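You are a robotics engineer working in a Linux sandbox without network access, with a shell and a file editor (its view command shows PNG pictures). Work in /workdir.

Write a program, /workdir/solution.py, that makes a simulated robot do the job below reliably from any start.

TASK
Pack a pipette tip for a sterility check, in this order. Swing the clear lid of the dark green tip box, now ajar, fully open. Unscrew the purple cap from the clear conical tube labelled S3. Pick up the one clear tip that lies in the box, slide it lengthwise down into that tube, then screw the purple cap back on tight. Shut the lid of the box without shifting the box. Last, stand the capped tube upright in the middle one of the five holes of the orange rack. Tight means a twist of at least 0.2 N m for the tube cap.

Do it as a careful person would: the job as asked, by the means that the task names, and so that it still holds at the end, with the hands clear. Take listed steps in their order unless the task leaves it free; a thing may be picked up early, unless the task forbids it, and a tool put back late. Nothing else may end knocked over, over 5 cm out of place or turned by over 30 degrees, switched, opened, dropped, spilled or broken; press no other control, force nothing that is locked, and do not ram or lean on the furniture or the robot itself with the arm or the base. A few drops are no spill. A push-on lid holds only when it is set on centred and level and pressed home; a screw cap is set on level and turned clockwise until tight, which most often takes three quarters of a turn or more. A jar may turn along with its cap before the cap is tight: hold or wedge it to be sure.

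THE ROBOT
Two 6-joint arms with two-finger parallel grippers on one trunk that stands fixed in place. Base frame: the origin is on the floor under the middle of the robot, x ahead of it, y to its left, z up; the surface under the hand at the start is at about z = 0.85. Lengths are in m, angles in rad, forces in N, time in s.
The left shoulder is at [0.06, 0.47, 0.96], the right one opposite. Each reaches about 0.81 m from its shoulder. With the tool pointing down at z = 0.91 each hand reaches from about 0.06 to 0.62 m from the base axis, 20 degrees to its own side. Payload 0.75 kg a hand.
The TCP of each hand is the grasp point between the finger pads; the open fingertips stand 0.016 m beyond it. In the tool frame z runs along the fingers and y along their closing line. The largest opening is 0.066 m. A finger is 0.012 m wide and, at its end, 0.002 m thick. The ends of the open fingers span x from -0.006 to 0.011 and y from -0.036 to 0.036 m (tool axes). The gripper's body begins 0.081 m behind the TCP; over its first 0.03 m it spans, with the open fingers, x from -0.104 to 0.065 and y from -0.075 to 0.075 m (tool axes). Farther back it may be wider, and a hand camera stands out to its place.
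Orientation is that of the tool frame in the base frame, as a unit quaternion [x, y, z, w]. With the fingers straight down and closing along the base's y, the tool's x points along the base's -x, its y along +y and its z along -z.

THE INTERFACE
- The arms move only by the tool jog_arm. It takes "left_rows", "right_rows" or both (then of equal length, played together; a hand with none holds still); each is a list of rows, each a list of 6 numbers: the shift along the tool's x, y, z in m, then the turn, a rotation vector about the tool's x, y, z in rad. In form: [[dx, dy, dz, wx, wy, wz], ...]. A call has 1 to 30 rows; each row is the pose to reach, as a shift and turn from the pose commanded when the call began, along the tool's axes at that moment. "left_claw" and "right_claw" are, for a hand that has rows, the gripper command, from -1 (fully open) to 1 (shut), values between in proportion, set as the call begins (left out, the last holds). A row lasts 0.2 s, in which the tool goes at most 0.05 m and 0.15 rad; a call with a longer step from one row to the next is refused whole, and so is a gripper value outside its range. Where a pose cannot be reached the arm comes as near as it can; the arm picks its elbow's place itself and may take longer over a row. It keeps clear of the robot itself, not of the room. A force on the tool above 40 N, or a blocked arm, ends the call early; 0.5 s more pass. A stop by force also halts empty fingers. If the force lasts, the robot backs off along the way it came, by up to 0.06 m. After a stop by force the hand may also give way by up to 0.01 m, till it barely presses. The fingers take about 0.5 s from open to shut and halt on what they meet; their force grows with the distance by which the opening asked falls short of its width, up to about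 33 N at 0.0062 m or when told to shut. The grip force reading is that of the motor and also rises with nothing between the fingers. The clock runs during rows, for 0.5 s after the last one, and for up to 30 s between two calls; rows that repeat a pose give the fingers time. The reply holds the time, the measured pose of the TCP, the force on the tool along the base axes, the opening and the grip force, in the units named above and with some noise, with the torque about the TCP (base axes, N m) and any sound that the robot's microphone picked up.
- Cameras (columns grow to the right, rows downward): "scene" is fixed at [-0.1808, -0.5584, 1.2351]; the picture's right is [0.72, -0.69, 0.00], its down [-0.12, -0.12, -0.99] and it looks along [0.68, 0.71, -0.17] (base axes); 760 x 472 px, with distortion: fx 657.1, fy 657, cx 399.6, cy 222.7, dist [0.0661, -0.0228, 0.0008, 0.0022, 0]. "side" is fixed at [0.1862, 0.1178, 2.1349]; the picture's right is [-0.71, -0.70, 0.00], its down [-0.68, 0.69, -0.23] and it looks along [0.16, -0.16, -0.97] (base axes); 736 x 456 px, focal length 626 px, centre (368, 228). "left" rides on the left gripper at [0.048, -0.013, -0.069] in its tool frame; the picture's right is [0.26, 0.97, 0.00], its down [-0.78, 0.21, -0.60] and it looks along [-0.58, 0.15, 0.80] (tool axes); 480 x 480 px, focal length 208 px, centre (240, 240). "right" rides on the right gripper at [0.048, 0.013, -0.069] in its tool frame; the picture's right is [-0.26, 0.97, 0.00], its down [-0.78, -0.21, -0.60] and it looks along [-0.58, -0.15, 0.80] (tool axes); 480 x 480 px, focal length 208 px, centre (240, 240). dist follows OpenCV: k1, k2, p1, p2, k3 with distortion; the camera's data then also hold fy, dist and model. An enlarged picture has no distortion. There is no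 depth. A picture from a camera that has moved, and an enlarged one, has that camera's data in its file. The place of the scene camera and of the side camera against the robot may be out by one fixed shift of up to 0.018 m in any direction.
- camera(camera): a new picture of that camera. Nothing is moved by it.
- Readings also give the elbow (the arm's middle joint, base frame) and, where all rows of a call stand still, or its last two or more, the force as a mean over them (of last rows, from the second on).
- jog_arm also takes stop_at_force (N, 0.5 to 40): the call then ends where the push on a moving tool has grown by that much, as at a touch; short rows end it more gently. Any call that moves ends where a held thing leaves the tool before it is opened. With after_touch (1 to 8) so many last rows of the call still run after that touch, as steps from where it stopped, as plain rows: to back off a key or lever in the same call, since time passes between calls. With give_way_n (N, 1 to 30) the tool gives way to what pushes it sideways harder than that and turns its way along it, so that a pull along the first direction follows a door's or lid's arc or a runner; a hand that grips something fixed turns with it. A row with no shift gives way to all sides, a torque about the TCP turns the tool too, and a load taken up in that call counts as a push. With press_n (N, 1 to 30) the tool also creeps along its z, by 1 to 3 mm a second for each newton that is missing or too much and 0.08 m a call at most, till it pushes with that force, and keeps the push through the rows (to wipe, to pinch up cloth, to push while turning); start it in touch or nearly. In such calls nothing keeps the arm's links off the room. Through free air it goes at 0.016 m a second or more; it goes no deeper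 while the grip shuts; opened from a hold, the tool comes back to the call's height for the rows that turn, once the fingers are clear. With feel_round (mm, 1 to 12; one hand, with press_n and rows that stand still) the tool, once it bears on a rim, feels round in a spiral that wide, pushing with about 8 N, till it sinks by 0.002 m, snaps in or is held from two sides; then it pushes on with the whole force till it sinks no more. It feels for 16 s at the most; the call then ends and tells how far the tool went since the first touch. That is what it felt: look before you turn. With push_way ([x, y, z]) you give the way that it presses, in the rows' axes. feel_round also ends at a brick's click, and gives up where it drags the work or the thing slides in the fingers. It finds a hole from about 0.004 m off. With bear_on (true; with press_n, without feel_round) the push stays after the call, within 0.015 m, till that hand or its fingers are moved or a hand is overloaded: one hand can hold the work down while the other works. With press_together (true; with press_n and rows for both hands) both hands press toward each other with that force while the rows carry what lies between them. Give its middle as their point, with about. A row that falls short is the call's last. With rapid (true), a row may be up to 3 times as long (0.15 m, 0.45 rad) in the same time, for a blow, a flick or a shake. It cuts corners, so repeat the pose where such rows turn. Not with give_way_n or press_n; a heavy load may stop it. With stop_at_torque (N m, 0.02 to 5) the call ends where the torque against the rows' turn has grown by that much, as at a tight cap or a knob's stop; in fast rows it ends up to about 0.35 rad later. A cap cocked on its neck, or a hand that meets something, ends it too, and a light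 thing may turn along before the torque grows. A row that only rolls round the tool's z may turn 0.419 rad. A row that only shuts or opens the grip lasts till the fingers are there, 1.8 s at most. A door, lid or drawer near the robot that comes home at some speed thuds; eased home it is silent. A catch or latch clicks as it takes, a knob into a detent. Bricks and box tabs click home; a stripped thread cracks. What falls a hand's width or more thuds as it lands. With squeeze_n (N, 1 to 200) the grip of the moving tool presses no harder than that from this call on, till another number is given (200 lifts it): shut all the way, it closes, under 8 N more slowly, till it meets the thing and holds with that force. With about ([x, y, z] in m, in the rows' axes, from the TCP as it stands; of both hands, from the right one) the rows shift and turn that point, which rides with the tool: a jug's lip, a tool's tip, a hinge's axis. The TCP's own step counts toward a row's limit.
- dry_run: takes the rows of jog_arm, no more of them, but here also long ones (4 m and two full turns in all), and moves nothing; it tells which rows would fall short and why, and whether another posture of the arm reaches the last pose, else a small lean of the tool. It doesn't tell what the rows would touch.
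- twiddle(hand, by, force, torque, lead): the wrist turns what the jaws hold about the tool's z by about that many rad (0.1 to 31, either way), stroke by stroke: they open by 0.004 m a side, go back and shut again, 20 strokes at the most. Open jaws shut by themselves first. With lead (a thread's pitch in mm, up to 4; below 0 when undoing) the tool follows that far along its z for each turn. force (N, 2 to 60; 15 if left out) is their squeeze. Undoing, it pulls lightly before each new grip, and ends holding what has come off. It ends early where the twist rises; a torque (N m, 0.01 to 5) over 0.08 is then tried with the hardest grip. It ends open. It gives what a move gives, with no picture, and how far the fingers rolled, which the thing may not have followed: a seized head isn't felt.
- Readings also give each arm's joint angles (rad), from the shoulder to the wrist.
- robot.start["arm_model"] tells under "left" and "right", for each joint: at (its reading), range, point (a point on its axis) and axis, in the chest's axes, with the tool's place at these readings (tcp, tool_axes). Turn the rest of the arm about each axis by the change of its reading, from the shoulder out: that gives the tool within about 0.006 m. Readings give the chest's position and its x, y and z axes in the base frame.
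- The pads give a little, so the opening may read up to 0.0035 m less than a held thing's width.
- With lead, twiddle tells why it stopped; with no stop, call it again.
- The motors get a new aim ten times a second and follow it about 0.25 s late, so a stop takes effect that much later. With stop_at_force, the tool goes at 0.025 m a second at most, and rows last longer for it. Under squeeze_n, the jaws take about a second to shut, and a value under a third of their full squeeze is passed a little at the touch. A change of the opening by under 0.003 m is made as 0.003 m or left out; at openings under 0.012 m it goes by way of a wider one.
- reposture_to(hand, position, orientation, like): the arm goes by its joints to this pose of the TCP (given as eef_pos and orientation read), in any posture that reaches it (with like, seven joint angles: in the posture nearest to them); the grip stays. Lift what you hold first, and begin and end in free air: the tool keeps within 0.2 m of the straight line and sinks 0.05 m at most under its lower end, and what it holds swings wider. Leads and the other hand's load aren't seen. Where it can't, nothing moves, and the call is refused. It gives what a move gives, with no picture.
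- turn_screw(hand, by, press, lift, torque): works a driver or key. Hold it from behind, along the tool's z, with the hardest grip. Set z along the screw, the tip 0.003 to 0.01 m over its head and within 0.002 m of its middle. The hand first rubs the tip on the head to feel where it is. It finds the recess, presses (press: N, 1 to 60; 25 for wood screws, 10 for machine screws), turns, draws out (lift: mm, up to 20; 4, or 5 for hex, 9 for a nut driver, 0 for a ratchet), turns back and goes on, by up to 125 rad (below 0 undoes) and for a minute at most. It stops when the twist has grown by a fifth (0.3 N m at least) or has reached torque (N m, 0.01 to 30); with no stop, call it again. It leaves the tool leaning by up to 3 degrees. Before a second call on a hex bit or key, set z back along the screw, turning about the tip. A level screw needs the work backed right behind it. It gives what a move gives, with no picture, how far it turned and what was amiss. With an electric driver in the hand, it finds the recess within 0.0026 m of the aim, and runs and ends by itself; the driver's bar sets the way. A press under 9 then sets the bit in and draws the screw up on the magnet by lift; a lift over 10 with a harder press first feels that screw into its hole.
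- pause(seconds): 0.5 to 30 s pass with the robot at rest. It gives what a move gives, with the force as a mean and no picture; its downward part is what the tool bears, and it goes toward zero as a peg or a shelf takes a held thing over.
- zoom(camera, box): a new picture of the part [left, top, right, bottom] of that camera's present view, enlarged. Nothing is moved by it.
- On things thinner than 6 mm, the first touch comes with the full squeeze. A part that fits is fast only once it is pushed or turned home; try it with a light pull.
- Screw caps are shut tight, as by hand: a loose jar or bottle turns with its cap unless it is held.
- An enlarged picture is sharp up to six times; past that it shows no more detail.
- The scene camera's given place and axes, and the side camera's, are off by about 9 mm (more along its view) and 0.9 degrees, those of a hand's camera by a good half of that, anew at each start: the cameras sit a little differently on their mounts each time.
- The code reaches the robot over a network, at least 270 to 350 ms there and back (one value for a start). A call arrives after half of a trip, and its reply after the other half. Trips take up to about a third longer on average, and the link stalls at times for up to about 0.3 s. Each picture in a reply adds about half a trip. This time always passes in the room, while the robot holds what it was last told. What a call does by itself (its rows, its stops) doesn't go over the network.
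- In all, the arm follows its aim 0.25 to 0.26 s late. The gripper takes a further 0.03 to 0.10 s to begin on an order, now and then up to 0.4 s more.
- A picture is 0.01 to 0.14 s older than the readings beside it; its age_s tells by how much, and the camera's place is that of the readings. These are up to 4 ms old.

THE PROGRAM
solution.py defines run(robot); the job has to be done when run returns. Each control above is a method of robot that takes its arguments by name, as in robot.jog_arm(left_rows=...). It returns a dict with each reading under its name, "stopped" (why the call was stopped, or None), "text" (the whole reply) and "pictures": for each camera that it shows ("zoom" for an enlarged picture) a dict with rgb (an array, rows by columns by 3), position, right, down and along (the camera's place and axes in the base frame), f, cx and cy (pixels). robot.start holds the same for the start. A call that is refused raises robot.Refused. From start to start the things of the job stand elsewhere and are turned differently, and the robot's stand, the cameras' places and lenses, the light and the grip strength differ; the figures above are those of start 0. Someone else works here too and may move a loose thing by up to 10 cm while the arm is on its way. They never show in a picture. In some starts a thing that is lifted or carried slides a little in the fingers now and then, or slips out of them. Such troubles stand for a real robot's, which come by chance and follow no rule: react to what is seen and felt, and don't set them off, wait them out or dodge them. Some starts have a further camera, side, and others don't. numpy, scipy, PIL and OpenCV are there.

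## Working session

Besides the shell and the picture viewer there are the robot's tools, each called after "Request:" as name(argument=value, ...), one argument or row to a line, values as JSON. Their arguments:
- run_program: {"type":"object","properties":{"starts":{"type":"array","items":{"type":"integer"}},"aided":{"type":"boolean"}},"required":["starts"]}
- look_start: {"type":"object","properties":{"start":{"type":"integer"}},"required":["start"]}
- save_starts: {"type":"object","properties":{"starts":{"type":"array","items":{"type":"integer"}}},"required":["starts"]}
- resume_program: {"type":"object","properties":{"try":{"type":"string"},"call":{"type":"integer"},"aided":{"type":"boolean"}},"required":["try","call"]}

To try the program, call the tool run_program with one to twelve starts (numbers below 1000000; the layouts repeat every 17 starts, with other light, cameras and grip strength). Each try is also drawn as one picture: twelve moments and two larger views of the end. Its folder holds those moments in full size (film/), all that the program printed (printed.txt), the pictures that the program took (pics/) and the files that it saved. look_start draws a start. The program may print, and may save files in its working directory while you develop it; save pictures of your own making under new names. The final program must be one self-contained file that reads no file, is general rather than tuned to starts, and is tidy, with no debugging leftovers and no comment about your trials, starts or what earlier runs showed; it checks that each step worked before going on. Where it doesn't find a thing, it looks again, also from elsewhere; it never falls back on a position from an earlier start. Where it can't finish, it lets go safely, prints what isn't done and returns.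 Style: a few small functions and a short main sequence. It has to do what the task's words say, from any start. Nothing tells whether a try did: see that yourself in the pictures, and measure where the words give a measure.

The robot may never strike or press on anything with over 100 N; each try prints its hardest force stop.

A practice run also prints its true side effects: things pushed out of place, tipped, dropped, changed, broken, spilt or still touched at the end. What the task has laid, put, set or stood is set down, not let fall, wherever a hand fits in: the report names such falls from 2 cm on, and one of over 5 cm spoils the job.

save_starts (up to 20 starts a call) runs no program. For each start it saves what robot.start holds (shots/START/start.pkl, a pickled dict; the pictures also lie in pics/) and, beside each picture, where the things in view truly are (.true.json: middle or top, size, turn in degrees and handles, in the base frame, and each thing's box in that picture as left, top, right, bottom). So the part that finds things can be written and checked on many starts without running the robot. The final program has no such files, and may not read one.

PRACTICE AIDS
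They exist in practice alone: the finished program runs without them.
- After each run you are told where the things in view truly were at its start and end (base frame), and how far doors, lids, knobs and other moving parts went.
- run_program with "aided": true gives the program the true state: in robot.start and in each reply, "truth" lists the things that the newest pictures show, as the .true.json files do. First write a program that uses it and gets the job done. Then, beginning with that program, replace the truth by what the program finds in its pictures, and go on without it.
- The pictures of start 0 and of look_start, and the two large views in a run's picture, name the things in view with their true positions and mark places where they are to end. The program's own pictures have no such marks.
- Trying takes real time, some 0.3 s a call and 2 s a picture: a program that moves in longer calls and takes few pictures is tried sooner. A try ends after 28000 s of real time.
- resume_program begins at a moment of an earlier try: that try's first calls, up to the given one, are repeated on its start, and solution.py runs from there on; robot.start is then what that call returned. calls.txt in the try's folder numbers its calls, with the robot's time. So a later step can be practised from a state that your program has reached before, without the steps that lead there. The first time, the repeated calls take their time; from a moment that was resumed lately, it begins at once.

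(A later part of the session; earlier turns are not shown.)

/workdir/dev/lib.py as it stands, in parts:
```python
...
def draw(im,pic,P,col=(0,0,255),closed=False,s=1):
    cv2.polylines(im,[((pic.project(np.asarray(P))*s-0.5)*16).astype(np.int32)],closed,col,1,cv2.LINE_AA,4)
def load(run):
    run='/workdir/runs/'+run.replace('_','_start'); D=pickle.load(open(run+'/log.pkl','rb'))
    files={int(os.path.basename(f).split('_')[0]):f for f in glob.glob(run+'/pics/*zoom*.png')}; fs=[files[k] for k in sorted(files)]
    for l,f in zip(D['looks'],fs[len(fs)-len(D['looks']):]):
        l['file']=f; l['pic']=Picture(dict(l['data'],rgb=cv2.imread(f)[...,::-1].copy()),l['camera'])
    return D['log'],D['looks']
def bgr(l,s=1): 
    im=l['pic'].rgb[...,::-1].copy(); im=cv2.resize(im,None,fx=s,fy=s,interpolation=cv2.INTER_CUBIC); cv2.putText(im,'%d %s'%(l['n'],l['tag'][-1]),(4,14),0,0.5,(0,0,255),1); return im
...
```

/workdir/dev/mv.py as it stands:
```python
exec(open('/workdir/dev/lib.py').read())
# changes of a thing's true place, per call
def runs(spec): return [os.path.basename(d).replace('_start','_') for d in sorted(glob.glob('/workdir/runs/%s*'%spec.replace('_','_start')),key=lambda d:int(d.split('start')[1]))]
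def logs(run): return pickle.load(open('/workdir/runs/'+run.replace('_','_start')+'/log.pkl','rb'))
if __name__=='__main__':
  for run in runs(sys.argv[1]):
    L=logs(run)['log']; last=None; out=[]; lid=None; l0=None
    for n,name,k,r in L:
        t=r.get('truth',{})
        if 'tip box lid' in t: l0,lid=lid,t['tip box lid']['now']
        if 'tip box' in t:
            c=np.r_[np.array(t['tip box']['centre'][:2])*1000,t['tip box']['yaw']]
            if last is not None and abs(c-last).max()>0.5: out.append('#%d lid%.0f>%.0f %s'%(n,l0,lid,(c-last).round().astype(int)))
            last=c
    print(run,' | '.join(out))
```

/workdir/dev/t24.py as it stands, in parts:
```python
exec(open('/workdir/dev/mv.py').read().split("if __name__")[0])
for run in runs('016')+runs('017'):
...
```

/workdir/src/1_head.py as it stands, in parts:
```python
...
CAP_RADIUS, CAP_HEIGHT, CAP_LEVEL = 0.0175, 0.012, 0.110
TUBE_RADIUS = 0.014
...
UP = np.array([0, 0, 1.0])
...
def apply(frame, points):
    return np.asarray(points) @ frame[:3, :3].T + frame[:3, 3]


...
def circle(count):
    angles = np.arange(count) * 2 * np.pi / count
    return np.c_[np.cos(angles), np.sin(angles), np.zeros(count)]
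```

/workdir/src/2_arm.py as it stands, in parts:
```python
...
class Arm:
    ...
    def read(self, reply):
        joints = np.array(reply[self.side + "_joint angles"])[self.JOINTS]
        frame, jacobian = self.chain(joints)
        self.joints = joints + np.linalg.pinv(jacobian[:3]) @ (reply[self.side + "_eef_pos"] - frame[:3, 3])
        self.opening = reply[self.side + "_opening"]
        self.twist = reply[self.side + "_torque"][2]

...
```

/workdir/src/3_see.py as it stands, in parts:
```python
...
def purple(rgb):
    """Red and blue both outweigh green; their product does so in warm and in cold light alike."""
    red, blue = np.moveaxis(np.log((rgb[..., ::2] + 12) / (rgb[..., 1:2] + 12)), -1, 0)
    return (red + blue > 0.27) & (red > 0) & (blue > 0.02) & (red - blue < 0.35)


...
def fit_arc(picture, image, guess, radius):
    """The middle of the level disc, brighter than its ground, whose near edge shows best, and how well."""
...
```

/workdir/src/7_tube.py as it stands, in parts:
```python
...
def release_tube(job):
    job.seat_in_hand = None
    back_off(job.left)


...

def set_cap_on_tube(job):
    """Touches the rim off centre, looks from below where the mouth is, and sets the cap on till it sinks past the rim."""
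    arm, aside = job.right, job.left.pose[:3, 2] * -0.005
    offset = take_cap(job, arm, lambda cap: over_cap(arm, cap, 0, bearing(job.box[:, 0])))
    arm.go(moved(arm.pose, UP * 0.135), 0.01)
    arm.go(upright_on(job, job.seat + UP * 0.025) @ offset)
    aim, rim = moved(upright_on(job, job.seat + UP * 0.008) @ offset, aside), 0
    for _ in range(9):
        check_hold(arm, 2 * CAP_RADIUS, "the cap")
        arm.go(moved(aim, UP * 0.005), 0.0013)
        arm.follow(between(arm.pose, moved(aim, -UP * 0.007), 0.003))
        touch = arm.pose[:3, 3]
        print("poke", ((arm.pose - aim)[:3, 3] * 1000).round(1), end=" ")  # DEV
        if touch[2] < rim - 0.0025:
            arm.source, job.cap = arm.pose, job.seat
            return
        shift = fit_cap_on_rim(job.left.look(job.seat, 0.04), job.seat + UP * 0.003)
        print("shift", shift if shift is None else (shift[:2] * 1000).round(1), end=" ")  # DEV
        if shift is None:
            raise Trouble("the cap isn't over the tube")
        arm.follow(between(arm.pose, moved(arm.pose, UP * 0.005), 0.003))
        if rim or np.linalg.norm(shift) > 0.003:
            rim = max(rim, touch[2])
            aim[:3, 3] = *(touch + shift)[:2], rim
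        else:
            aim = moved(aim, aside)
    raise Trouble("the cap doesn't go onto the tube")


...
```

Request:
run_program(
  starts=[285,306,201,401,402,403,404,405,406,407,409,410],
)

```text
start 285: the program ran to its end; ended at 690 s after 357 calls; force stops 0; side effects: none; picture: runs/018_start285/film.png
truly, at the start (base frame, m): tip box lid middle [0.437, -0.15, 0.972], turned to 29.8 degrees (shut 0.0, open 115.0); sample tube middle [0.291, 0.011, 0.906], turned -99.0 degrees; fresh pipette tip middle [0.399, -0.194, 0.943], turned 8.0 degrees; tube rack hole 3 top [0.463, 0.11, 0.854], turned -90.0 degrees; tip box middle [0.42, -0.15, 0.895], turned -90.0 degrees; tube cap middle [0.291, 0.011, 0.96], turned -99.0 degrees; pipette plunger middle [0.59, -0.45, 1.096], slid to -0.0 (shut 0.0, open 0.014); sample pot cap middle [0.569, -0.096, 0.901], turned -90.0 degrees; dispensing stand middle [0.41, 0.725, 0.98], turned -90.0 degrees; hand pipette middle [0.59, -0.45, 0.985], turned -90.0 degrees; sample pot middle [0.569, -0.096, 0.877], turned -90.0 degrees; glass vial middle [0.62, -0.011, 0.943], turned -77.0 degrees
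truly, at the end (base frame, m): tip box lid middle [0.418, -0.15, 0.95], turned to -0.0 degrees (shut 0.0, open 115.0); sample tube middle [0.464, 0.11, 0.91], turned -56.0 degrees; fresh pipette tip middle [0.465, 0.108, 0.904], turned 56.0 degrees; tube rack hole 3 top [0.463, 0.11, 0.854], turned -90.0 degrees; pipette plunger middle [0.59, -0.45, 1.096], slid to -0.0 (shut 0.0, open 0.014); hand pipette middle [0.59, -0.45, 0.985], turned -90.0 degrees; tip box middle [0.419, -0.15, 0.895], turned -90.0 degrees; tube cap middle [0.464, 0.11, 0.965], turned 53.0 degrees; pipette stand middle [0.59, -0.45, 0.959], turned -90.0 degrees
truly, parts that move: tip box lid turns from 0 (shut) to 115 (open) degrees: 29.8 at the start, -0 to 115 on the way, -0 at the end; pipette plunger slides from 0 (shut) to 14 (open) mm: -0 at the start, -0 to -0 on the way, -0 at the end
box again [-0.4  0.1  1.1]
=68 =88 =119 =180 =220 poke [ 0.7  0.7 -2.3] shift [ 1.8 -6.2] poke [ 0.3  0.8 -4. ] tight 10 0.3
=267 =275 =319 rack again [0.03 0.71 0.09]
depth 1 [ 0.7 -0.2 -7.4]
=353

start 306: the program ran to its end; ended at 687 s after 366 calls; force stops 0; side effects: none; picture: runs/018_start306/film.png
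truly, at the start (base frame, m): tip box lid middle [0.437, -0.15, 0.972], turned to 29.8 degrees (shut 0.0, open 115.0); sample tube middle [0.369, -0.018, 0.906], turned -96.0 degrees; fresh pipette tip middle [0.399, -0.194, 0.943], turned 8.0 degrees; tube rack hole 3 top [0.463, 0.11, 0.854], turned -90.0 degrees; tube cap middle [0.369, -0.018, 0.96], turned -96.0 degrees; tip box middle [0.42, -0.15, 0.895], turned -90.0 degrees; sample pot cap middle [0.569, -0.096, 0.901], turned -90.0 degrees; sample pot middle [0.569, -0.096, 0.877], turned -90.0 degrees; dispensing stand middle [0.41, 0.725, 0.98], turned -90.0 degrees; pipette plunger middle [0.59, -0.45, 1.096], slid to -0.0 (shut 0.0, open 0.014); glass vial middle [0.62, -0.011, 0.943], turned -77.0 degrees; hand pipette middle [0.59, -0.45, 0.985], turned -90.0 degrees; glass vial middle [0.62, 0.005, 0.943], turned -64.0 degrees; glass vial middle [0.62, 0.021, 0.943], turned -101.0 degrees; tube rack middle [0.463, 0.11, 0.877], turned -90.0 degrees; glass vial middle [0.62, 0.037, 0.943], turned -88.0 degrees
truly, at the end (base frame, m): tip box lid middle [0.418, -0.145, 0.95], turned to -0.0 degrees (shut 0.0, open 115.0); sample tube middle [0.463, 0.109, 0.91], turned -75.0 degrees; fresh pipette tip middle [0.466, 0.107, 0.904], turned 47.0 degrees; tube rack hole 3 top [0.463, 0.11, 0.854], turned -90.0 degrees; pipette plunger middle [0.59, -0.45, 1.096], slid to -0.0 (shut 0.0, open 0.014); hand pipette middle [0.59, -0.45, 0.985], turned -90.0 degrees; tip box middle [0.419, -0.145, 0.895], turned -90.0 degrees; tube cap middle [0.463, 0.109, 0.964], turned 18.0 degrees; pipette stand middle [0.59, -0.45, 0.959], turned -90.0 degrees
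truly, parts that move: tip box lid turns from 0 (shut) to 115 (open) degrees: 29.8 at the start, -0 to 115 on the way, -0 at the end; pipette plunger slides from 0 (shut) to 14 (open) mm: -0 at the start, -0 to -0 on the way, -0 at the end
box again [ 0.2 -0.5 -0.3]
=63 =84 =120 =172 =213 poke [ 0.1  0.8 -1.2] shift [ 2.6 -4.6] poke [-0.2  0.1 -2.2] shift [-1.  -0.2] poke [ 0.9  0.6 -0.2] shift [ 0.6 -1. ] poke [ 0.4  0.6 -4.4] tight 11 0.4
=277 =285 =328 rack again [0.04 0.8  0.08]
depth 0 [-0.7  1.  -7.6]
=362

start 201: the program ran to its end; ended at 1073 s after 623 calls; force stops 0; side effects: none; picture: runs/018_start201/film.png
truly, at the start (base frame, m): tip box lid middle [0.537, -0.05, 0.972], turned to 29.8 degrees (shut 0.0, open 115.0); sample tube middle [0.397, 0.027, 0.906], turned 141.0 degrees; fresh pipette tip middle [0.499, -0.094, 0.943], turned 8.0 degrees; tube rack hole 3 top [0.563, 0.21, 0.854], turned -90.0 degrees; tube cap middle [0.397, 0.027, 0.96], turned 141.0 degrees; tip box middle [0.52, -0.05, 0.895], turned -90.0 degrees; tube rack middle [0.563, 0.21, 0.877], turned -90.0 degrees
truly, at the end (base frame, m): tip box lid middle [0.614, -0.05, 0.963], turned to 114.9 degrees (shut 0.0, open 115.0); sample tube middle [0.397, -0.079, 0.906], turned 145.0 degrees; fresh pipette tip middle [0.392, -0.083, 0.9], turned 37.0 degrees; tube rack hole 3 top [0.563, 0.21, 0.854], turned -90.0 degrees; tube cap middle [0.392, -0.216, 0.856], turned -154.0 degrees; pipette plunger middle [0.69, -0.35, 1.096], slid to -0.0 (shut 0.0, open 0.014); tube rack middle [0.563, 0.21, 0.877], turned -90.0 degrees; hand pipette middle [0.69, -0.35, 0.985], turned -90.0 degrees
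truly, parts that move: tip box lid turns from 0 (shut) to 115 (open) degrees: 29.8 at the start, 29.8 to 115 on the way, 114.9 at the end; pipette plunger slides from 0 (shut) to 14 (open) mm: -0 at the start, -0 to -0 on the way, -0 at the end; tip drawer slides from 0 (shut) to 380 (open) mm: 0 at the start, 0 to 0 on the way, 0 at the end; tube drawer slides from 0 (shut) to 380 (open) mm: 0 at the start, 0 to 0 on the way, 0 at the end
box again [ 0.2  0.5 -0.1]
=58 =79 =118 =172 =213 poke [ 0.5  0.6 -1.1] shift [-0.2  1. ] poke [ 0.7  0.2 -1.8] shift [-1.   0.6] poke [ 0.2  0.6 -1.8] shift [ 6.2 -8.2] poke [ 0.4 -0.5  0. ] shift [-0.2  1. ] poke [-0.1 -0.3 -0. ] shift [-0.2  0.6] poke [ 0.3  0.6 -0.1] shift [-1.  1.] poke [ 0.3  0.3 -0.1] shift [-1.   0.6] poke [ 0.8  0.6 -0.1] shift [-1.   0.6] poke [-0.2  0.3 -0.1] shift [-1.4  0.6] screw_cap_on: the cap doesn't go onto the tube
poke [ 0.5 -0.3 -1.1] shift [-0.6  0.6] poke [ 0.6  1.  -1.6] shift [-1.4  0.6] poke [ 0.1  0.1 -1.7] shift [ 7.  -6.6] poke [-0.2  0.5  0.1] shift [-0.6  1. ] poke [ 0.5  0.8 -0. ] shift [-0.6  0.6] poke [ 0.1  0.4 -0.1] shift [-1.   0.2] poke [-0.1  0.4 -0. ] shift [-1.   0.6] poke [ 0.3  1.1 -0.1] shift [-1.4  1. ] poke [ 0.6  0.3 -0.2] shift [-2.2  7. ] screw_cap_on: the cap doesn't go onto the tube
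poke [-0.4  0.1 -0.9] shift [-0.6  1. ] poke [-0.   0.8 -1.4] shift [-1.   0.6] poke [-0.1 -0.1 -1.4] shift [-1.8  7. ] poke [-0.4  0.1 -0.2] shift [  8.6 -15. ] poke [-0.4  0.1 -0.3] shift [-0.2  1. ] poke [ 1.   0.9 -0.1] shift [-1.   0.6] poke [ 0.7  0.9 -0.4] shift [-0.6  0.6] poke [-0.6  0.6 -0.4] shift [-1.   0.6] poke [-0.4 -0.4  0.1] shift [-0.6  1. ] screw_cap_on: the cap doesn't go onto the tube
poke [ 1.2  1.  -0.7] shift [-0.6  1. ] poke [ 0.5  0.2 -0.9] shift [-1.  1.] poke [ 0.7  0.4 -1.6] shift [-1.8  7. ] poke [-0.7  1.   0.6] shift [  8.6 -15.8] poke [ 1.2  0.9 -0.2] shift [-0.6  1. ] poke [-0.  -0.1 -0. ] shift [-0.6  1. ] poke [ 0.6  0.2 -0. ] shift [-1.   0.6] poke [ 0.2  0.1 -0.1] shift [-1.   0.6] poke [ 0.9  1.  -0.2] shift [-1.   0.2] screw_cap_on: the cap doesn't go onto the tube
poke [-0.3 -0.7 -1. ] shift [-1.   0.2] poke [ 0.9  0.8 -1.4] shift [-1.   0.6] poke [ 0.6  0.1 -1.5] shift [ 5.8 -6.6] poke [ 0.4  1.  -0.1] shift [-0.6  0.6] poke [1.1 0.7 0. ] shift [-1.   0.6] poke [ 0.3  0.2 -0.1] shift [-0.6  0.6] poke [-1.3 -1.2  0.3] shift [-0.6  0.6] poke [ 0.9  0.1 -0.7] shift [-0.6  1. ] poke [ 0.5  0.7 -0.5] shift [-1.   0.6] screw_cap_on: the cap doesn't go onto the tube
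GAVE UP screw_cap_on

start 401: the program ran to its end; ended at 709 s after 374 calls; force stops 0; side effects: none; picture: runs/018_start401/film.png
truly, at the start (base frame, m): tip box lid middle [0.437, -0.15, 0.972], turned to 29.8 degrees (shut 0.0, open 115.0); sample tube middle [0.36, 0.036, 0.906], turned 13.0 degrees; fresh pipette tip middle [0.399, -0.194, 0.943], turned 8.0 degrees; tip box middle [0.42, -0.15, 0.895], turned -90.0 degrees; tube cap middle [0.36, 0.036, 0.96], turned 13.0 degrees; sample pot cap middle [0.569, -0.096, 0.901], turned -90.0 degrees; sample pot middle [0.569, -0.096, 0.877], turned -90.0 degrees; dispensing stand middle [0.41, 0.725, 0.98], turned -90.0 degrees; glass vial middle [0.62, -0.011, 0.943], turned -77.0 degrees; glass vial middle [0.62, 0.005, 0.943], turned -64.0 degrees; hand pipette middle [0.59, -0.45, 0.985], turned -90.0 degrees; tube rack middle [0.463, 0.11, 0.877], turned -90.0 degrees; glass vial middle [0.62, 0.021, 0.943], turned -101.0 degrees; glass vial middle [0.62, 0.037, 0.943], turned -88.0 degrees; glass vial middle [0.62, 0.054, 0.943], turned -75.0 degrees; glass bottle middle [0.664, -0.076, 0.921], turned -86.0 degrees
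truly, at the end (base frame, m): tip box lid middle [0.417, -0.145, 0.95], turned to -0.0 degrees (shut 0.0, open 115.0); sample tube middle [0.465, 0.109, 0.91], turned 35.0 degrees; fresh pipette tip middle [0.467, 0.108, 0.904], turned 60.0 degrees; tube rack hole 3 top [0.463, 0.11, 0.854], turned -90.0 degrees; pipette plunger middle [0.59, -0.45, 1.096], slid to -0.0 (shut 0.0, open 0.014); hand pipette middle [0.59, -0.45, 0.985], turned -90.0 degrees; tip box middle [0.417, -0.145, 0.895], turned -93.0 degrees; tube cap middle [0.465, 0.109, 0.965], turned 155.0 degrees; pipette stand middle [0.59, -0.45, 0.959], turned -90.0 degrees
truly, parts that move: tip box lid turns from 0 (shut) to 115 (open) degrees: 29.8 at the start, -0 to 115 on the way, -0 at the end; pipette plunger slides from 0 (shut) to 14 (open) mm: -0 at the start, -0 to -0 on the way, -0 at the end
box again [0.1 0.1 0.3]
=66 =86 =121 =177 =219 poke [ 1.2 -0.1 -0.7] shift [ 2.2 -4.2] poke [ 1.4  0.4 -0.4] shift [-1.8 -0.6] poke [-0.6 -0.3 -4.6] tight 10 0.26
=276 =284 =332 rack again [0.04 0.8  0.09]
depth 1 [ -1.    0.2 -10.9]
=370

start 402: the program ran to its end; ended at 960 s after 514 calls; force stops 0; side effects: none; picture: runs/018_start402/film.png
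truly, at the start (base frame, m): tip box lid middle [0.437, -0.15, 0.972], turned to 29.8 degrees (shut 0.0, open 115.0); sample tube middle [0.331, 0.051, 0.906], turned 32.0 degrees; fresh pipette tip middle [0.399, -0.194, 0.943], turned 8.0 degrees; tube rack hole 3 top [0.463, 0.11, 0.854], turned -90.0 degrees; tube cap middle [0.331, 0.051, 0.96], turned 32.0 degrees; tip box middle [0.42, -0.15, 0.895], turned -90.0 degrees; tube rack middle [0.463, 0.11, 0.877], turned -90.0 degrees; sample pot cap middle [0.569, -0.096, 0.901], turned -90.0 degrees; glass vial middle [0.62, 0.086, 0.943], turned -99.0 degrees; glass vial middle [0.62, 0.102, 0.943], turned -86.0 degrees; glass vial middle [0.62, 0.07, 0.943], turned -62.0 degrees; glass vial middle [0.62, 0.118, 0.943], turned -73.0 degrees; glass vial middle [0.62, 0.054, 0.943], turned -75.0 degrees; glass vial middle [0.62, 0.135, 0.943], turned -110.0 degrees; glass vial middle [0.62, 0.037, 0.943], turned -88.0 degrees; glass vial middle [0.62, 0.021, 0.943], turned -101.0 degrees
truly, at the end (base frame, m): tip box lid middle [0.417, -0.146, 0.95], turned to -0.0 degrees (shut 0.0, open 115.0); sample tube middle [0.464, 0.109, 0.91], turned 50.0 degrees; fresh pipette tip middle [0.466, 0.11, 0.904], turned 64.0 degrees; tube rack hole 3 top [0.463, 0.11, 0.854], turned -90.0 degrees; pipette plunger middle [0.59, -0.45, 1.096], slid to -0.0 (shut 0.0, open 0.014); hand pipette middle [0.59, -0.45, 0.985], turned -90.0 degrees; tip box middle [0.418, -0.146, 0.895], turned -92.0 degrees; tube cap middle [0.464, 0.109, 0.965], turned 176.0 degrees; pipette stand middle [0.59, -0.45, 0.959], turned -90.0 degrees
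truly, parts that move: tip box lid turns from 0 (shut) to 115 (open) degrees: 29.8 at the start, -0 to 115 on the way, -0 at the end; pipette plunger slides from 0 (shut) to 14 (open) mm: -0 at the start, -0 to -0 on the way, -0 at the end
box again [-0.2 -0.4  0. ]
=70 =90 =120 =177 =218 poke [ 0.5 -0.3 -0.5] shift [-1.   1.4] poke [ 0.3  0.  -0.6] shift [-1.4  1.4] poke [ 0.1  0.5 -0.7] shift [-3.4  2.6] poke [ 0.6  0.4 -0.1] shift [-2.6  3. ] poke [-0.5 -0.2  0. ] shift [ 11.4 -16.6] poke [ 0.4  0.2 -0.1] shift [2.2 0.6] poke [ 0.2 -0.   0.1] shift [-0.2  1.4] poke [ 0.5  0.1 -0.4] shift [-1.   1.4] poke [-0.5  0.2 -0.1] shift [-0.6  1. ] screw_cap_on: the cap doesn't go onto the tube
poke [ 0.8 -0.  -0.7] shift [ 3. -1.] poke [-0.3  0.2  0.3] shift [-0.2  1. ] poke [-0.8 -0.8 -0.1] shift [0.2 1.4] poke [ 0.2  0.8 -0.1] shift [-0.6  1.4] poke [-0.  -0.3 -0. ] shift [-0.6  1.4] poke [-0.3  0.4 -0.1] shift [-1.   1.4] poke [ 0.5  0.2 -0.2] shift [-1.  1.] poke [-0.7 -0.2 -0.3] shift [-1.   1.4] poke [ 0.5  0.1 -0.4] shift [-1.   1.4] screw_cap_on: the cap doesn't go onto the tube
poke [ 0.5  0.3 -0.3] shift [ 1.8 -3.4] poke [ 0.7  0.3 -4.9] tight 10 0.3
=424 =432 =477 rack again [0.04 0.79 0.1 ]
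depth 0 [ 1.3 -1.4 -8.7]
=510

start 403: the program ran to its end; ended at 691 s after 369 calls; force stops 0; side effects: none; picture: runs/018_start403/film.png
truly, at the start (base frame, m): tip box lid middle [0.437, -0.15, 0.972], turned to 29.8 degrees (shut 0.0, open 115.0); sample tube middle [0.335, -0.016, 0.906], turned 95.0 degrees; fresh pipette tip middle [0.399, -0.194, 0.943], turned 8.0 degrees; tube rack hole 3 top [0.463, 0.11, 0.854], turned -90.0 degrees; tube cap middle [0.335, -0.016, 0.96], turned 95.0 degrees; tip box middle [0.42, -0.15, 0.895], turned -90.0 degrees; sample pot cap middle [0.569, -0.096, 0.901], turned -90.0 degrees; pipette plunger middle [0.59, -0.45, 1.096], slid to -0.0 (shut 0.0, open 0.014); dispensing stand middle [0.41, 0.725, 0.98], turned -90.0 degrees; sample pot middle [0.569, -0.096, 0.877], turned -90.0 degrees; hand pipette middle [0.59, -0.45, 0.985], turned -90.0 degrees; glass vial middle [0.62, -0.011, 0.943], turned -77.0 degrees; glass vial middle [0.62, 0.005, 0.943], turned -64.0 degrees; glass vial middle [0.62, 0.021, 0.943], turned -101.0 degrees; tube rack middle [0.463, 0.11, 0.877], turned -90.0 degrees
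truly, at the end (base frame, m): tip box lid middle [0.418, -0.15, 0.95], turned to -0.0 degrees (shut 0.0, open 115.0); sample tube middle [0.464, 0.11, 0.91], turned 125.0 degrees; fresh pipette tip middle [0.465, 0.107, 0.904], turned 63.0 degrees; tube rack hole 3 top [0.463, 0.11, 0.854], turned -90.0 degrees; pipette plunger middle [0.59, -0.45, 1.096], slid to -0.0 (shut 0.0, open 0.014); hand pipette middle [0.59, -0.45, 0.985], turned -90.0 degrees; tip box middle [0.419, -0.15, 0.895], turned -91.0 degrees; tube cap middle [0.464, 0.11, 0.965], turned -108.0 degrees; pipette stand middle [0.59, -0.45, 0.959], turned -90.0 degrees
truly, parts that move: tip box lid turns from 0 (shut) to 115 (open) degrees: 29.8 at the start, -0 to 115 on the way, -0 at the end; pipette plunger slides from 0 (shut) to 14 (open) mm: -0 at the start, -0 to -0 on the way, -0 at the end
box again [-0.4  0.1  0.2]
=70 =91 =127 =183 =225 poke [-0.6 -0.2 -0.3] shift [ 1.4 -3.8] poke [ 0.6  0.6 -0.3] shift [0.6 1. ] poke [ 0.7 -0.8 -4.6] tight 10 0.34
=283 =291 =334 rack again [0.03 0.7  0.08]
depth 0 [ 0.5 -0.6 -8.3]
=365

start 404: the program ran to its end; ended at 709 s after 384 calls; force stops 0; side effects: none; picture: runs/018_start404/film.png
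truly, at the start (base frame, m): tip box lid middle [0.437, -0.15, 0.972], turned to 29.8 degrees (shut 0.0, open 115.0); sample tube middle [0.291, 0.011, 0.906], turned -99.0 degrees; fresh pipette tip middle [0.399, -0.194, 0.943], turned 8.0 degrees; tube rack hole 3 top [0.463, 0.11, 0.854], turned -90.0 degrees; tube cap middle [0.291, 0.011, 0.96], turned -99.0 degrees; tip box middle [0.42, -0.15, 0.895], turned -90.0 degrees; tube rack middle [0.463, 0.11, 0.877], turned -90.0 degrees; sample pot cap middle [0.569, -0.096, 0.901], turned -90.0 degrees; pipette plunger middle [0.59, -0.45, 1.096], slid to -0.0 (shut 0.0, open 0.014); sample pot middle [0.569, -0.096, 0.877], turned -90.0 degrees; glass vial middle [0.62, 0.07, 0.943], turned -62.0 degrees; glass vial middle [0.62, 0.086, 0.943], turned -99.0 degrees; glass vial middle [0.62, 0.053, 0.943], turned -75.0 degrees; glass vial middle [0.62, 0.102, 0.943], turned -86.0 degrees; glass vial middle [0.62, 0.037, 0.943], turned -88.0 degrees; glass vial middle [0.62, 0.118, 0.943], turned -73.0 degrees
truly, at the end (base frame, m): tip box lid middle [0.419, -0.15, 0.95], turned to -0.0 degrees (shut 0.0, open 115.0); sample tube middle [0.463, 0.11, 0.91], turned -84.0 degrees; fresh pipette tip middle [0.464, 0.107, 0.904], turned 46.0 degrees; tube rack hole 3 top [0.463, 0.11, 0.854], turned -90.0 degrees; pipette plunger middle [0.59, -0.45, 1.096], slid to -0.0 (shut 0.0, open 0.014); hand pipette middle [0.59, -0.45, 0.985], turned -90.0 degrees; tip box middle [0.42, -0.15, 0.895], turned -91.0 degrees; tube cap middle [0.463, 0.11, 0.964], turned 24.0 degrees; pipette stand middle [0.59, -0.45, 0.959], turned -90.0 degrees
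truly, parts that move: tip box lid turns from 0 (shut) to 115 (open) degrees: 29.8 at the start, -0 to 115 on the way, -0 at the end; pipette plunger slides from 0 (shut) to 14 (open) mm: -0 at the start, -0 to -0 on the way, -0 at the end
box again [-0.2  0.3  0.5]
=67 =87 =122 =181 =224 poke [ 0.7 -0.1 -1.5] shift [ 2.2 -2.6] poke [ 0.4  0.3 -0.2] shift [-0.2  0.6] poke [ 0.7  1.3 -0.1] shift [-0.6 -1.8] poke [-0.   0.2  0.1] shift [-0.6 -0.6] poke [-0.1 -0.7 -4.7] tight 11 0.43
=294 =302 =346 rack again [0.03 0.81 0.1 ]
depth 1 [ 0.5 -0.5 -7. ]
=380

start 405: the program ran to its end; ended at 1168 s after 659 calls; force stops 1, the hardest at 40 N; side effects: none; picture: runs/018_start405/film.png
truly, at the start (base frame, m): tip box lid middle [0.537, -0.05, 0.972], turned to 29.8 degrees (shut 0.0, open 115.0); sample tube middle [0.397, 0.027, 0.906], turned 141.0 degrees; fresh pipette tip middle [0.499, -0.094, 0.943], turned 8.0 degrees; tube rack hole 3 top [0.563, 0.21, 0.854], turned -90.0 degrees; tube cap middle [0.397, 0.027, 0.96], turned 141.0 degrees; tip box middle [0.52, -0.05, 0.895], turned -90.0 degrees; tube rack middle [0.563, 0.21, 0.877], turned -90.0 degrees
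truly, at the end (base frame, m): tip box lid middle [0.613, -0.052, 0.964], turned to 114.3 degrees (shut 0.0, open 115.0); sample tube middle [0.397, -0.083, 0.906], turned 144.0 degrees; fresh pipette tip middle [0.397, -0.078, 0.9], turned 49.0 degrees; tube rack hole 3 top [0.563, 0.21, 0.854], turned -90.0 degrees; tube cap middle [0.391, -0.225, 0.856], turned -154.0 degrees; pipette plunger middle [0.69, -0.35, 1.096], slid to -0.0 (shut 0.0, open 0.014); tube rack middle [0.563, 0.21, 0.877], turned -90.0 degrees; hand pipette middle [0.69, -0.35, 0.985], turned -90.0 degrees
truly, parts that move: tip box lid turns from 0 (shut) to 115 (open) degrees: 29.8 at the start, 29.8 to 115 on the way, 114.3 at the end; pipette plunger slides from 0 (shut) to 14 (open) mm: -0 at the start, -0 to -0 on the way, -0 at the end; tip drawer slides from 0 (shut) to 380 (open) mm: 0 at the start, 0 to 0 on the way, 0 at the end; tube drawer slides from 0 (shut) to 380 (open) mm: 0 at the start, 0 to 0 on the way, 0 at the end
  cal right [ 0.4 18.3  0.4  0.5  0.2  0.5]
  cal right [18.2  0.4  0.5  0.3  0.5  1. ]
box again [ 0.5 -0.1 -0.1]
=73 =93 =127 =183 pack_tip: the right hand hasn't got the tip
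=252 poke [ 1.1  0.8 -2.3] shift [0.2 1.4] poke [-0.1 -0.6 -2.4] shift [-0.6  1. ] poke [ 0.7 -0.  -2.5] shift [-3.   6.2] poke [ 0.4  0.9 -0.3] shift [  8.6 -13. ] poke [ 1.  -0.4  0. ] shift [-0.2  1. ] poke [-0.7 -0.1 -0. ] shift [-0.2  1. ] poke [ 0.2  0.5 -0.1] shift [-0.2  1. ] poke [ 0.7  0.9 -0.4] shift [-0.6  0.6] poke [ 0.8  1.2 -0.3] shift [-0.6  1. ] screw_cap_on: the cap doesn't go onto the tube
  #320 stopped (right hand): the force on the tool passed its limit at 40 N (the readings are from after the stop); the commanded pose is now the measured one
poke [ 0.3 -0.  -1.9] shift [-0.2  1.4] poke [ 1.2  0.9 -2. ] shift [-0.2  1. ] poke [ 0.5  0.  -2.1] shift [-3.   6.2] poke [ 2.1  1.  -0.2] shift [  5.4 -14.2] poke [1.2 1.  0. ] shift [-0.2  1.4] poke [ 0.8 -0.  -0.3] shift [-0.6  0.6] poke [-1.  -0.1 -0.3] shift [-0.6  1. ] poke [0.3 0.  0.1] shift [-0.6  1. ] poke [ 0.4  1.2 -0.1] shift [-0.6  1. ] screw_cap_on: the cap doesn't go onto the tube
poke [ 0.1  0.8 -0.8] shift [-1.   1.4] poke [-0.6 -1.1 -1.1] shift [-1.8  1. ] poke [ 0.6  0.1 -1.4] shift [-3.4  6.2] poke [ 0.2  0.5 -0.3] shift [  8.6 -11.8] poke [-0.3  0.4 -0.1] shift [-0.2  1. ] poke [0.5 0.5 0.1] shift [-0.2  1. ] poke [0.6 0.5 0. ] shift [-0.2  1. ] poke [ 0.1  0.1 -0.1] shift [-0.6  0.6] poke [ 0.9 -0.3 -0.1] shift [-0.6  1. ] screw_cap_on: the cap doesn't go onto the tube
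poke [ 0.2  0.5 -1. ] shift [-0.2  1. ] poke [ 1.   1.1 -1.3] shift [-0.6  0.6] poke [ 0.6  1.3 -1.6] shift [-3.   6.2] poke [0.3 0.2 0.2] shift [  7.  -14.2] poke [0.6 0.1 0.1] shift [-0.2  1. ] poke [-0.2 -0.  -0.2] shift [-0.2  1. ] poke [-0.1 -0.2  0.2] shift [-0.2  1. ] poke [ 0.1  0.5 -0.1] shift [-0.6  0.6] poke [-0.2 -1.  -0.4] shift [-0.6  1. ] screw_cap_on: the cap doesn't go onto the tube
poke [ 0.7  0.5 -1. ] shift [-0.2  1.4] poke [ 0.8  1.  -1.3] shift [-1.  1.] poke [ 1.4  0.9 -2.1] shift [-0.6  0.2] poke [ 0.2 -0.3 -2. ] shift [ 7.  -9.8] poke [0.1 0.8 0.5] shift [-0.2  0.6] poke [ 0.4  0.1 -0. ] shift [-0.2  1. ] poke [-0.4 -0.5 -0.3] shift [-0.2  1. ] poke [-0.2  0.3 -0.5] shift [-0.2  0.6] poke [ 0.7  0.2 -0.5] shift [-0.2  0.6] screw_cap_on: the cap doesn't go onto the tube
GAVE UP screw_cap_on

start 406: the program ran to its end; ended at 938 s after 491 calls; force stops 0; side effects: none; picture: runs/018_start406/film.png
truly, at the start (base frame, m): tip box lid middle [0.437, -0.2, 0.972], turned to 29.8 degrees (shut 0.0, open 115.0); sample tube middle [0.279, -0.025, 0.906], turned -41.0 degrees; fresh pipette tip middle [0.399, -0.244, 0.943], turned 8.0 degrees; tip box middle [0.42, -0.2, 0.895], turned -90.0 degrees; tube cap middle [0.279, -0.025, 0.96], turned -41.0 degrees; pipette plunger middle [0.59, -0.5, 1.096], slid to -0.0 (shut 0.0, open 0.014); dispensing stand middle [0.41, 0.675, 0.98], turned -90.0 degrees; hand pipette middle [0.59, -0.5, 0.985], turned -90.0 degrees; sample pot cap middle [0.569, -0.146, 0.901], turned -90.0 degrees; sample pot middle [0.569, -0.146, 0.877], turned -90.0 degrees; glass vial middle [0.62, -0.061, 0.943], turned -77.0 degrees; pipette stand middle [0.59, -0.5, 0.959], turned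 -90.0 degrees; glass vial middle [0.62, -0.045, 0.943], turned -64.0 degrees
truly, at the end (base frame, m): tip box lid middle [0.418, -0.199, 0.95], turned to -0.0 degrees (shut 0.0, open 115.0); sample tube middle [0.278, -0.029, 0.906], turned -42.0 degrees; fresh pipette tip middle [0.275, -0.027, 0.9], turned 44.0 degrees; tube rack hole 3 top [0.463, 0.06, 0.854], turned -90.0 degrees; pipette plunger middle [0.59, -0.5, 1.096], slid to -0.0 (shut 0.0, open 0.014); hand pipette middle [0.59, -0.5, 0.985], turned -90.0 degrees; tip box middle [0.419, -0.199, 0.895], turned -91.0 degrees; dispensing stand middle [0.41, 0.675, 0.98], turned -90.0 degrees; tube cap middle [0.278, -0.029, 0.961], turned 85.0 degrees; pipette stand middle [0.59, -0.5, 0.959], turned -90.0 degrees
truly, parts that move: tip box lid turns from 0 (shut) to 115 (open) degrees: 29.8 at the start, -0 to 115 on the way, -0 at the end; pipette plunger slides from 0 (shut) to 14 (open) mm: -0 at the start, -0 to -0 on the way, -0 at the end
box again [ 0.3  0.3 -0.1]
=68 =88 =105 =161 =206 poke [ 0.4  0.1 -1.3] shift [ 3.4 -3.8] poke [ 0.1  0.4 -0.3] shift [-1.4 -3.4] poke [ 0.4 -0.  -0.2] shift [-0.2  1.8] poke [-0.2  0.2 -4.6] tight 10 0.26
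=270 =278 =326 rack again [0.02 0.59 0.14]
stand_tube_in_rack: the rack isn't where it was
rack again [0.02 0.6  0.19]
stand_tube_in_rack: the rack isn't where it was
rack again [0.02 0.58 0.18]
stand_tube_in_rack: the rack isn't where it was
rack again [0.02 0.58 0.19]
stand_tube_in_rack: the rack isn't where it was
rack again [0.02 0.58 0.18]
stand_tube_in_rack: the rack isn't where it was
GAVE UP stand_tube_in_rack

start 407: the program ran to its end; ended at 692 s after 365 calls; force stops 0; side effects: none; picture: runs/018_start407/film.png
truly, at the start (base frame, m): tip box lid middle [0.437, -0.15, 0.972], turned to 29.8 degrees (shut 0.0, open 115.0); sample tube middle [0.356, -0.022, 0.906], turned 73.0 degrees; fresh pipette tip middle [0.399, -0.194, 0.943], turned 8.0 degrees; tube rack hole 3 top [0.463, 0.11, 0.854], turned -90.0 degrees; tube cap middle [0.356, -0.022, 0.96], turned 73.0 degrees; tip box middle [0.42, -0.15, 0.895], turned -90.0 degrees; tube rack middle [0.463, 0.11, 0.877], turned -90.0 degrees; glass vial middle [0.62, 0.07, 0.943], turned -62.0 degrees; glass vial middle [0.62, 0.086, 0.943], turned -99.0 degrees; pipette plunger middle [0.59, -0.45, 1.096], slid to -0.0 (shut 0.0, open 0.014); glass vial middle [0.62, 0.054, 0.943], turned -75.0 degrees; glass vial middle [0.62, 0.102, 0.943], turned -86.0 degrees; glass vial middle [0.62, 0.037, 0.943], turned -88.0 degrees; glass vial middle [0.62, 0.118, 0.943], turned -73.0 degrees; glass vial middle [0.62, 0.021, 0.943], turned -101.0 degrees; glass vial middle [0.62, 0.135, 0.943], turned -110.0 degrees
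truly, at the end (base frame, m): tip box lid middle [0.418, -0.147, 0.95], turned to -0.0 degrees (shut 0.0, open 115.0); sample tube middle [0.463, 0.109, 0.91], turned 45.0 degrees; fresh pipette tip middle [0.462, 0.107, 0.904], turned 14.0 degrees; tube rack hole 3 top [0.463, 0.11, 0.854], turned -90.0 degrees; pipette plunger middle [0.59, -0.45, 1.096], slid to -0.0 (shut 0.0, open 0.014); hand pipette middle [0.59, -0.45, 0.985], turned -90.0 degrees; tip box middle [0.419, -0.147, 0.895], turned -91.0 degrees; tube cap middle [0.463, 0.109, 0.964], turned 160.0 degrees; pipette stand middle [0.59, -0.45, 0.959], turned -90.0 degrees
truly, parts that move: tip box lid turns from 0 (shut) to 115 (open) degrees: 29.8 at the start, -0 to 115 on the way, -0 at the end; pipette plunger slides from 0 (shut) to 14 (open) mm: -0 at the start, -0 to -0 on the way, -0 at the end
box again [-0.1  0.1  0.1]
=72 =92 =122 =176 =222 poke [ 0.3 -0.3 -0.2] shift [ 1.8 -3.4] poke [ 0.  -0.7 -4.9] tight 12 0.29
=275 =283 =329 rack again [0.04 0.74 0.09]
depth 0 [ 0.3 -1.4 -6.9]
=361

start 409: the program ran to its end; ended at 675 s after 373 calls; force stops 0; side effects: none; picture: runs/018_start409/film.png
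truly, at the start (base frame, m): tip box lid middle [0.487, -0.15, 0.972], turned to 29.8 degrees (shut 0.0, open 115.0); sample tube middle [0.325, -0.061, 0.906], turned 28.0 degrees; fresh pipette tip middle [0.449, -0.194, 0.943], turned 8.0 degrees; tube rack hole 3 top [0.513, 0.11, 0.854], turned -90.0 degrees; tube cap middle [0.325, -0.061, 0.96], turned 28.0 degrees; tip box middle [0.47, -0.15, 0.895], turned -90.0 degrees; dispensing stand middle [0.46, 0.725, 0.98], turned -90.0 degrees; pipette plunger middle [0.64, -0.45, 1.096], slid to -0.0 (shut 0.0, open 0.014); sample pot cap middle [0.619, -0.096, 0.901], turned -90.0 degrees
truly, at the end (base frame, m): tip box lid middle [0.469, -0.15, 0.95], turned to -0.0 degrees (shut 0.0, open 115.0); sample tube middle [0.514, 0.109, 0.91], turned 10.0 degrees; fresh pipette tip middle [0.511, 0.109, 0.904], turned 4.0 degrees; tube rack hole 3 top [0.513, 0.11, 0.854], turned -90.0 degrees; pipette plunger middle [0.64, -0.45, 1.096], slid to -0.0 (shut 0.0, open 0.014); hand pipette middle [0.64, -0.45, 0.985], turned -90.0 degrees; tube cap middle [0.514, 0.109, 0.964], turned 116.0 degrees; tip box middle [0.47, -0.15, 0.895], turned -90.0 degrees
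truly, parts that move: tip box lid turns from 0 (shut) to 115 (open) degrees: 29.8 at the start, -0 to 115 on the way, -0 at the end; pipette plunger slides from 0 (shut) to 14 (open) mm: -0 at the start, -0 to -0 on the way, -0 at the end; tip drawer slides from 0 (shut) to 380 (open) mm: 0 at the start, 0 to 0 on the way, 0 at the end; tube drawer slides from 0 (shut) to 380 (open) mm: 0 at the start, 0 to 0 on the way, 0 at the end; shaker dial turns from 0 (shut) to 140 (open) degrees: 0 at the start, 0 to 0 on the way, 0 at the end
box again [0.2 0.3 0.4]
=80 =102 =123 =179 =219 poke [ 0.5 -0.3 -1.2] shift [ 6.2 -5.8] poke [-0.5 -0.4  0. ] shift [-1.8  3.8] poke [-0.1  0.5 -4.6] tight 12 0.4
=275 =283 =330 rack again [0.03 0.68 0.16]
depth 2 [-0.9  1.7 -9.4]
=369

start 410: the program ran to its end; ended at 1099 s after 631 calls; force stops 0; side effects: none; picture: runs/018_start410/film.png
truly, at the start (base frame, m): tip box lid middle [0.437, -0.15, 0.972], turned to 29.8 degrees (shut 0.0, open 115.0); sample tube middle [0.46, -0.037, 0.906], turned 147.0 degrees; fresh pipette tip middle [0.399, -0.194, 0.943], turned 8.0 degrees; tube rack hole 3 top [0.463, 0.11, 0.854], turned -90.0 degrees; tip box middle [0.42, -0.15, 0.895], turned -90.0 degrees; tube cap middle [0.46, -0.037, 0.96], turned 147.0 degrees; sample pot cap middle [0.569, -0.096, 0.901], turned -90.0 degrees; dispensing stand middle [0.41, 0.725, 0.98], turned -90.0 degrees; hand pipette middle [0.59, -0.45, 0.985], turned -90.0 degrees; sample pot middle [0.569, -0.096, 0.877], turned -90.0 degrees; glass vial middle [0.62, -0.011, 0.943], turned -77.0 degrees; glass vial middle [0.62, 0.005, 0.943], turned -64.0 degrees
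truly, at the end (base frame, m): tip box lid middle [0.513, -0.15, 0.963], turned to 115.0 degrees (shut 0.0, open 115.0); sample tube middle [0.29, -0.036, 0.906], turned 140.0 degrees; fresh pipette tip middle [0.288, -0.038, 0.9], turned 40.0 degrees; tube rack hole 3 top [0.463, 0.11, 0.854], turned -90.0 degrees; pipette plunger middle [0.59, -0.45, 1.096], slid to -0.0 (shut 0.0, open 0.014); hand pipette middle [0.59, -0.45, 0.985], turned -90.0 degrees; tube cap middle [0.304, -0.158, 0.856], turned 153.0 degrees; tip box middle [0.421, -0.15, 0.895], turned -90.0 degrees; pipette stand middle [0.59, -0.45, 0.959], turned -90.0 degrees
truly, parts that move: tip box lid turns from 0 (shut) to 115 (open) degrees: 29.8 at the start, 29.8 to 115 on the way, 115 at the end; pipette plunger slides from 0 (shut) to 14 (open) mm: -0 at the start, -0 to -0 on the way, -0 at the end; tip drawer slides from 0 (shut) to 380 (open) mm: 0 at the start, 0 to 0 on the way, 0 at the end
box again [-0.2  0.3  0.3]
=70 =90 =124   #181 heard: thud
unscrew_cap: the cap isn't where it was
=196 =237 poke [ 0.5  0.2 -0.5] shift [ 1.8 -4.2] poke [ 0.4  0.2 -0. ] shift [-0.2  0.2] poke [ 0.2 -0.1 -0.1] shift [-0.6  0.2] poke [-0.2 -0.1  0.1] shift [0.2 0.2] poke [ 0.6 -0.2 -0.1] shift [-0.6 -0.2] poke [ 0.2  0.4 -0.2] shift [-0.2 -0.2] poke [ 0.5  0.2 -0.2] shift [-0.2  0.2] poke [-0.2  0.1 -0.1] shift [-0.2 -0.2] poke [ 0.5  0.4 -0.2] shift [-0.6 -0.6] screw_cap_on: the cap doesn't go onto the tube
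poke [0.3 0.1 0.2] shift [ 1.4 -3.4] poke [ 0.3  0.2 -0. ] shift [0.2 0.2] poke [0.2 0.1 0.2] shift [-0.6 -0.6] poke [ 0.3 -0.3 -0. ] shift [0.2 0.6] poke [ 0.4 -0.1 -0.2] shift [-0.6 -0.2] poke [ 0.6 -0.9  0. ] shift [-0.2  1. ] poke [ 0.  -0.1 -0.3] shift [-0.6 -0.2] poke [ 0.2  0.1 -0.1] shift [0.2 0.2] poke [ 0.3  0.1 -0.1] shift [-0.2 -0.2] screw_cap_on: the cap doesn't go onto the tube
poke [ 0.2 -0.1  0.4] shift [ 1.8 -3.4] poke [ 0.5  0.1 -0.1] shift [-0.6  0.2] poke [ 0.8  0.1 -0. ] shift [-0.2  0.2] poke [ 0.4  0.  -0. ] shift [-1.  -0.6] poke [ 0.3  0.7 -0. ] shift [-0.2 -0.2] poke [ 0.4  0.4 -0.3] shift [-0.2 -0.6] poke [ 0.5  0.6 -0.2] shift [-0.6 -0.2] poke [ 0.7  0.7 -0.3] shift [-0.6 -1. ] poke [-0.5 -0.6 -0.2] shift [0.2 0.6] screw_cap_on: the cap doesn't go onto the tube
poke [ 0.5 -0.  -0. ] shift [ 1.8 -2.6] poke [0.4 0.4 0.2] shift [-0.6 -0.6] poke [ 0.2 -0.  -0.3] shift [-0.2  0.2] poke [ 0.6 -0.1 -0.1] shift [-0.6 -0.2] poke [ 0.6  0.2 -0.1] shift [0.2 0.2] poke [ 0.7  0.6 -0.3] shift [-1.  -0.6] poke [-0.  -0.1  0.1] shift [-0.6 -0.2] poke [ 0.3  0.1 -0.4] shift [-0.2 -0.2] poke [ 0.   0.8 -0.2] shift [ 0.2 -0.2] screw_cap_on: the cap doesn't go onto the tube
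poke [0.3 0.7 0. ] shift [ 1.4 -3.8] poke [ 0.3 -0.6  0. ] shift [-0.2  0.6] poke [-0.   0.1 -0.2] shift [-0.2  0.2] poke [ 0.3  0.5 -0.1] shift [-0.2 -0.6] poke [ 0.4  0.5 -0.1] shift [ 0.2 -0.6] poke [ 0.3 -0.2  0.1] shift [-0.6  0.6] poke [ 0.2 -0.1  0. ] shift [-0.2 -0.2] poke [-0.1  0.1 -0.2] shift [-0.2  0.2] poke [-0.1 -0.4 -0.1] shift [0.2 0.2] screw_cap_on: the cap doesn't go onto the tube
GAVE UP screw_cap_on
```

```bash
cd /workdir; cat > dev/t26.py <<'E'
exec(open('/workdir/dev/mv.py').read().split("if __name__")[0])
ims=[]
for spec in sys.argv[1:]:
    run,a,b=spec.split(':'); L,looks=load(run); ls=[l for l in looks if l['tag'][-1]=='set_cap_on_tube'][int(a):int(b)]
    for l in ls:
        seat=apply(l['tool'],l['job']['seat_in_hand']); p=l['pic']; mask=purple(p.smooth)
        mouth,ms=fit_arc(p,~mask,seat+UP*.003,TUBE_RADIUS); cap,cs=fit_arc(p,mask,mouth+UP*CAP_HEIGHT,CAP_RADIUS)
        im=bgr(l); draw(im,p,circle(40)*TUBE_RADIUS+mouth,(0,255,0),True); draw(im,p,circle(40)*CAP_RADIUS+cap,(0,0,255),True)
        cv2.putText(im,run+' %s'%((mouth-cap)[:2]*1000).round(1),(4,40),0,0.7,(0,255,255),2)
        ims.append(cv2.resize(im,(400,400),interpolation=cv2.INTER_AREA))
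while len(ims)%4: ims.append(ims[0]*0)
cv2.imwrite('v/a.png',np.vstack([np.hstack(ims[i:i+4]) for i in range(0,len(ims),4)]))
E
python3 dev/t26.py 018_201:0:4 018_410:0:4 018_402:0:4 018_306:0:3 018_409:0:1
```

```text
(no output)
```

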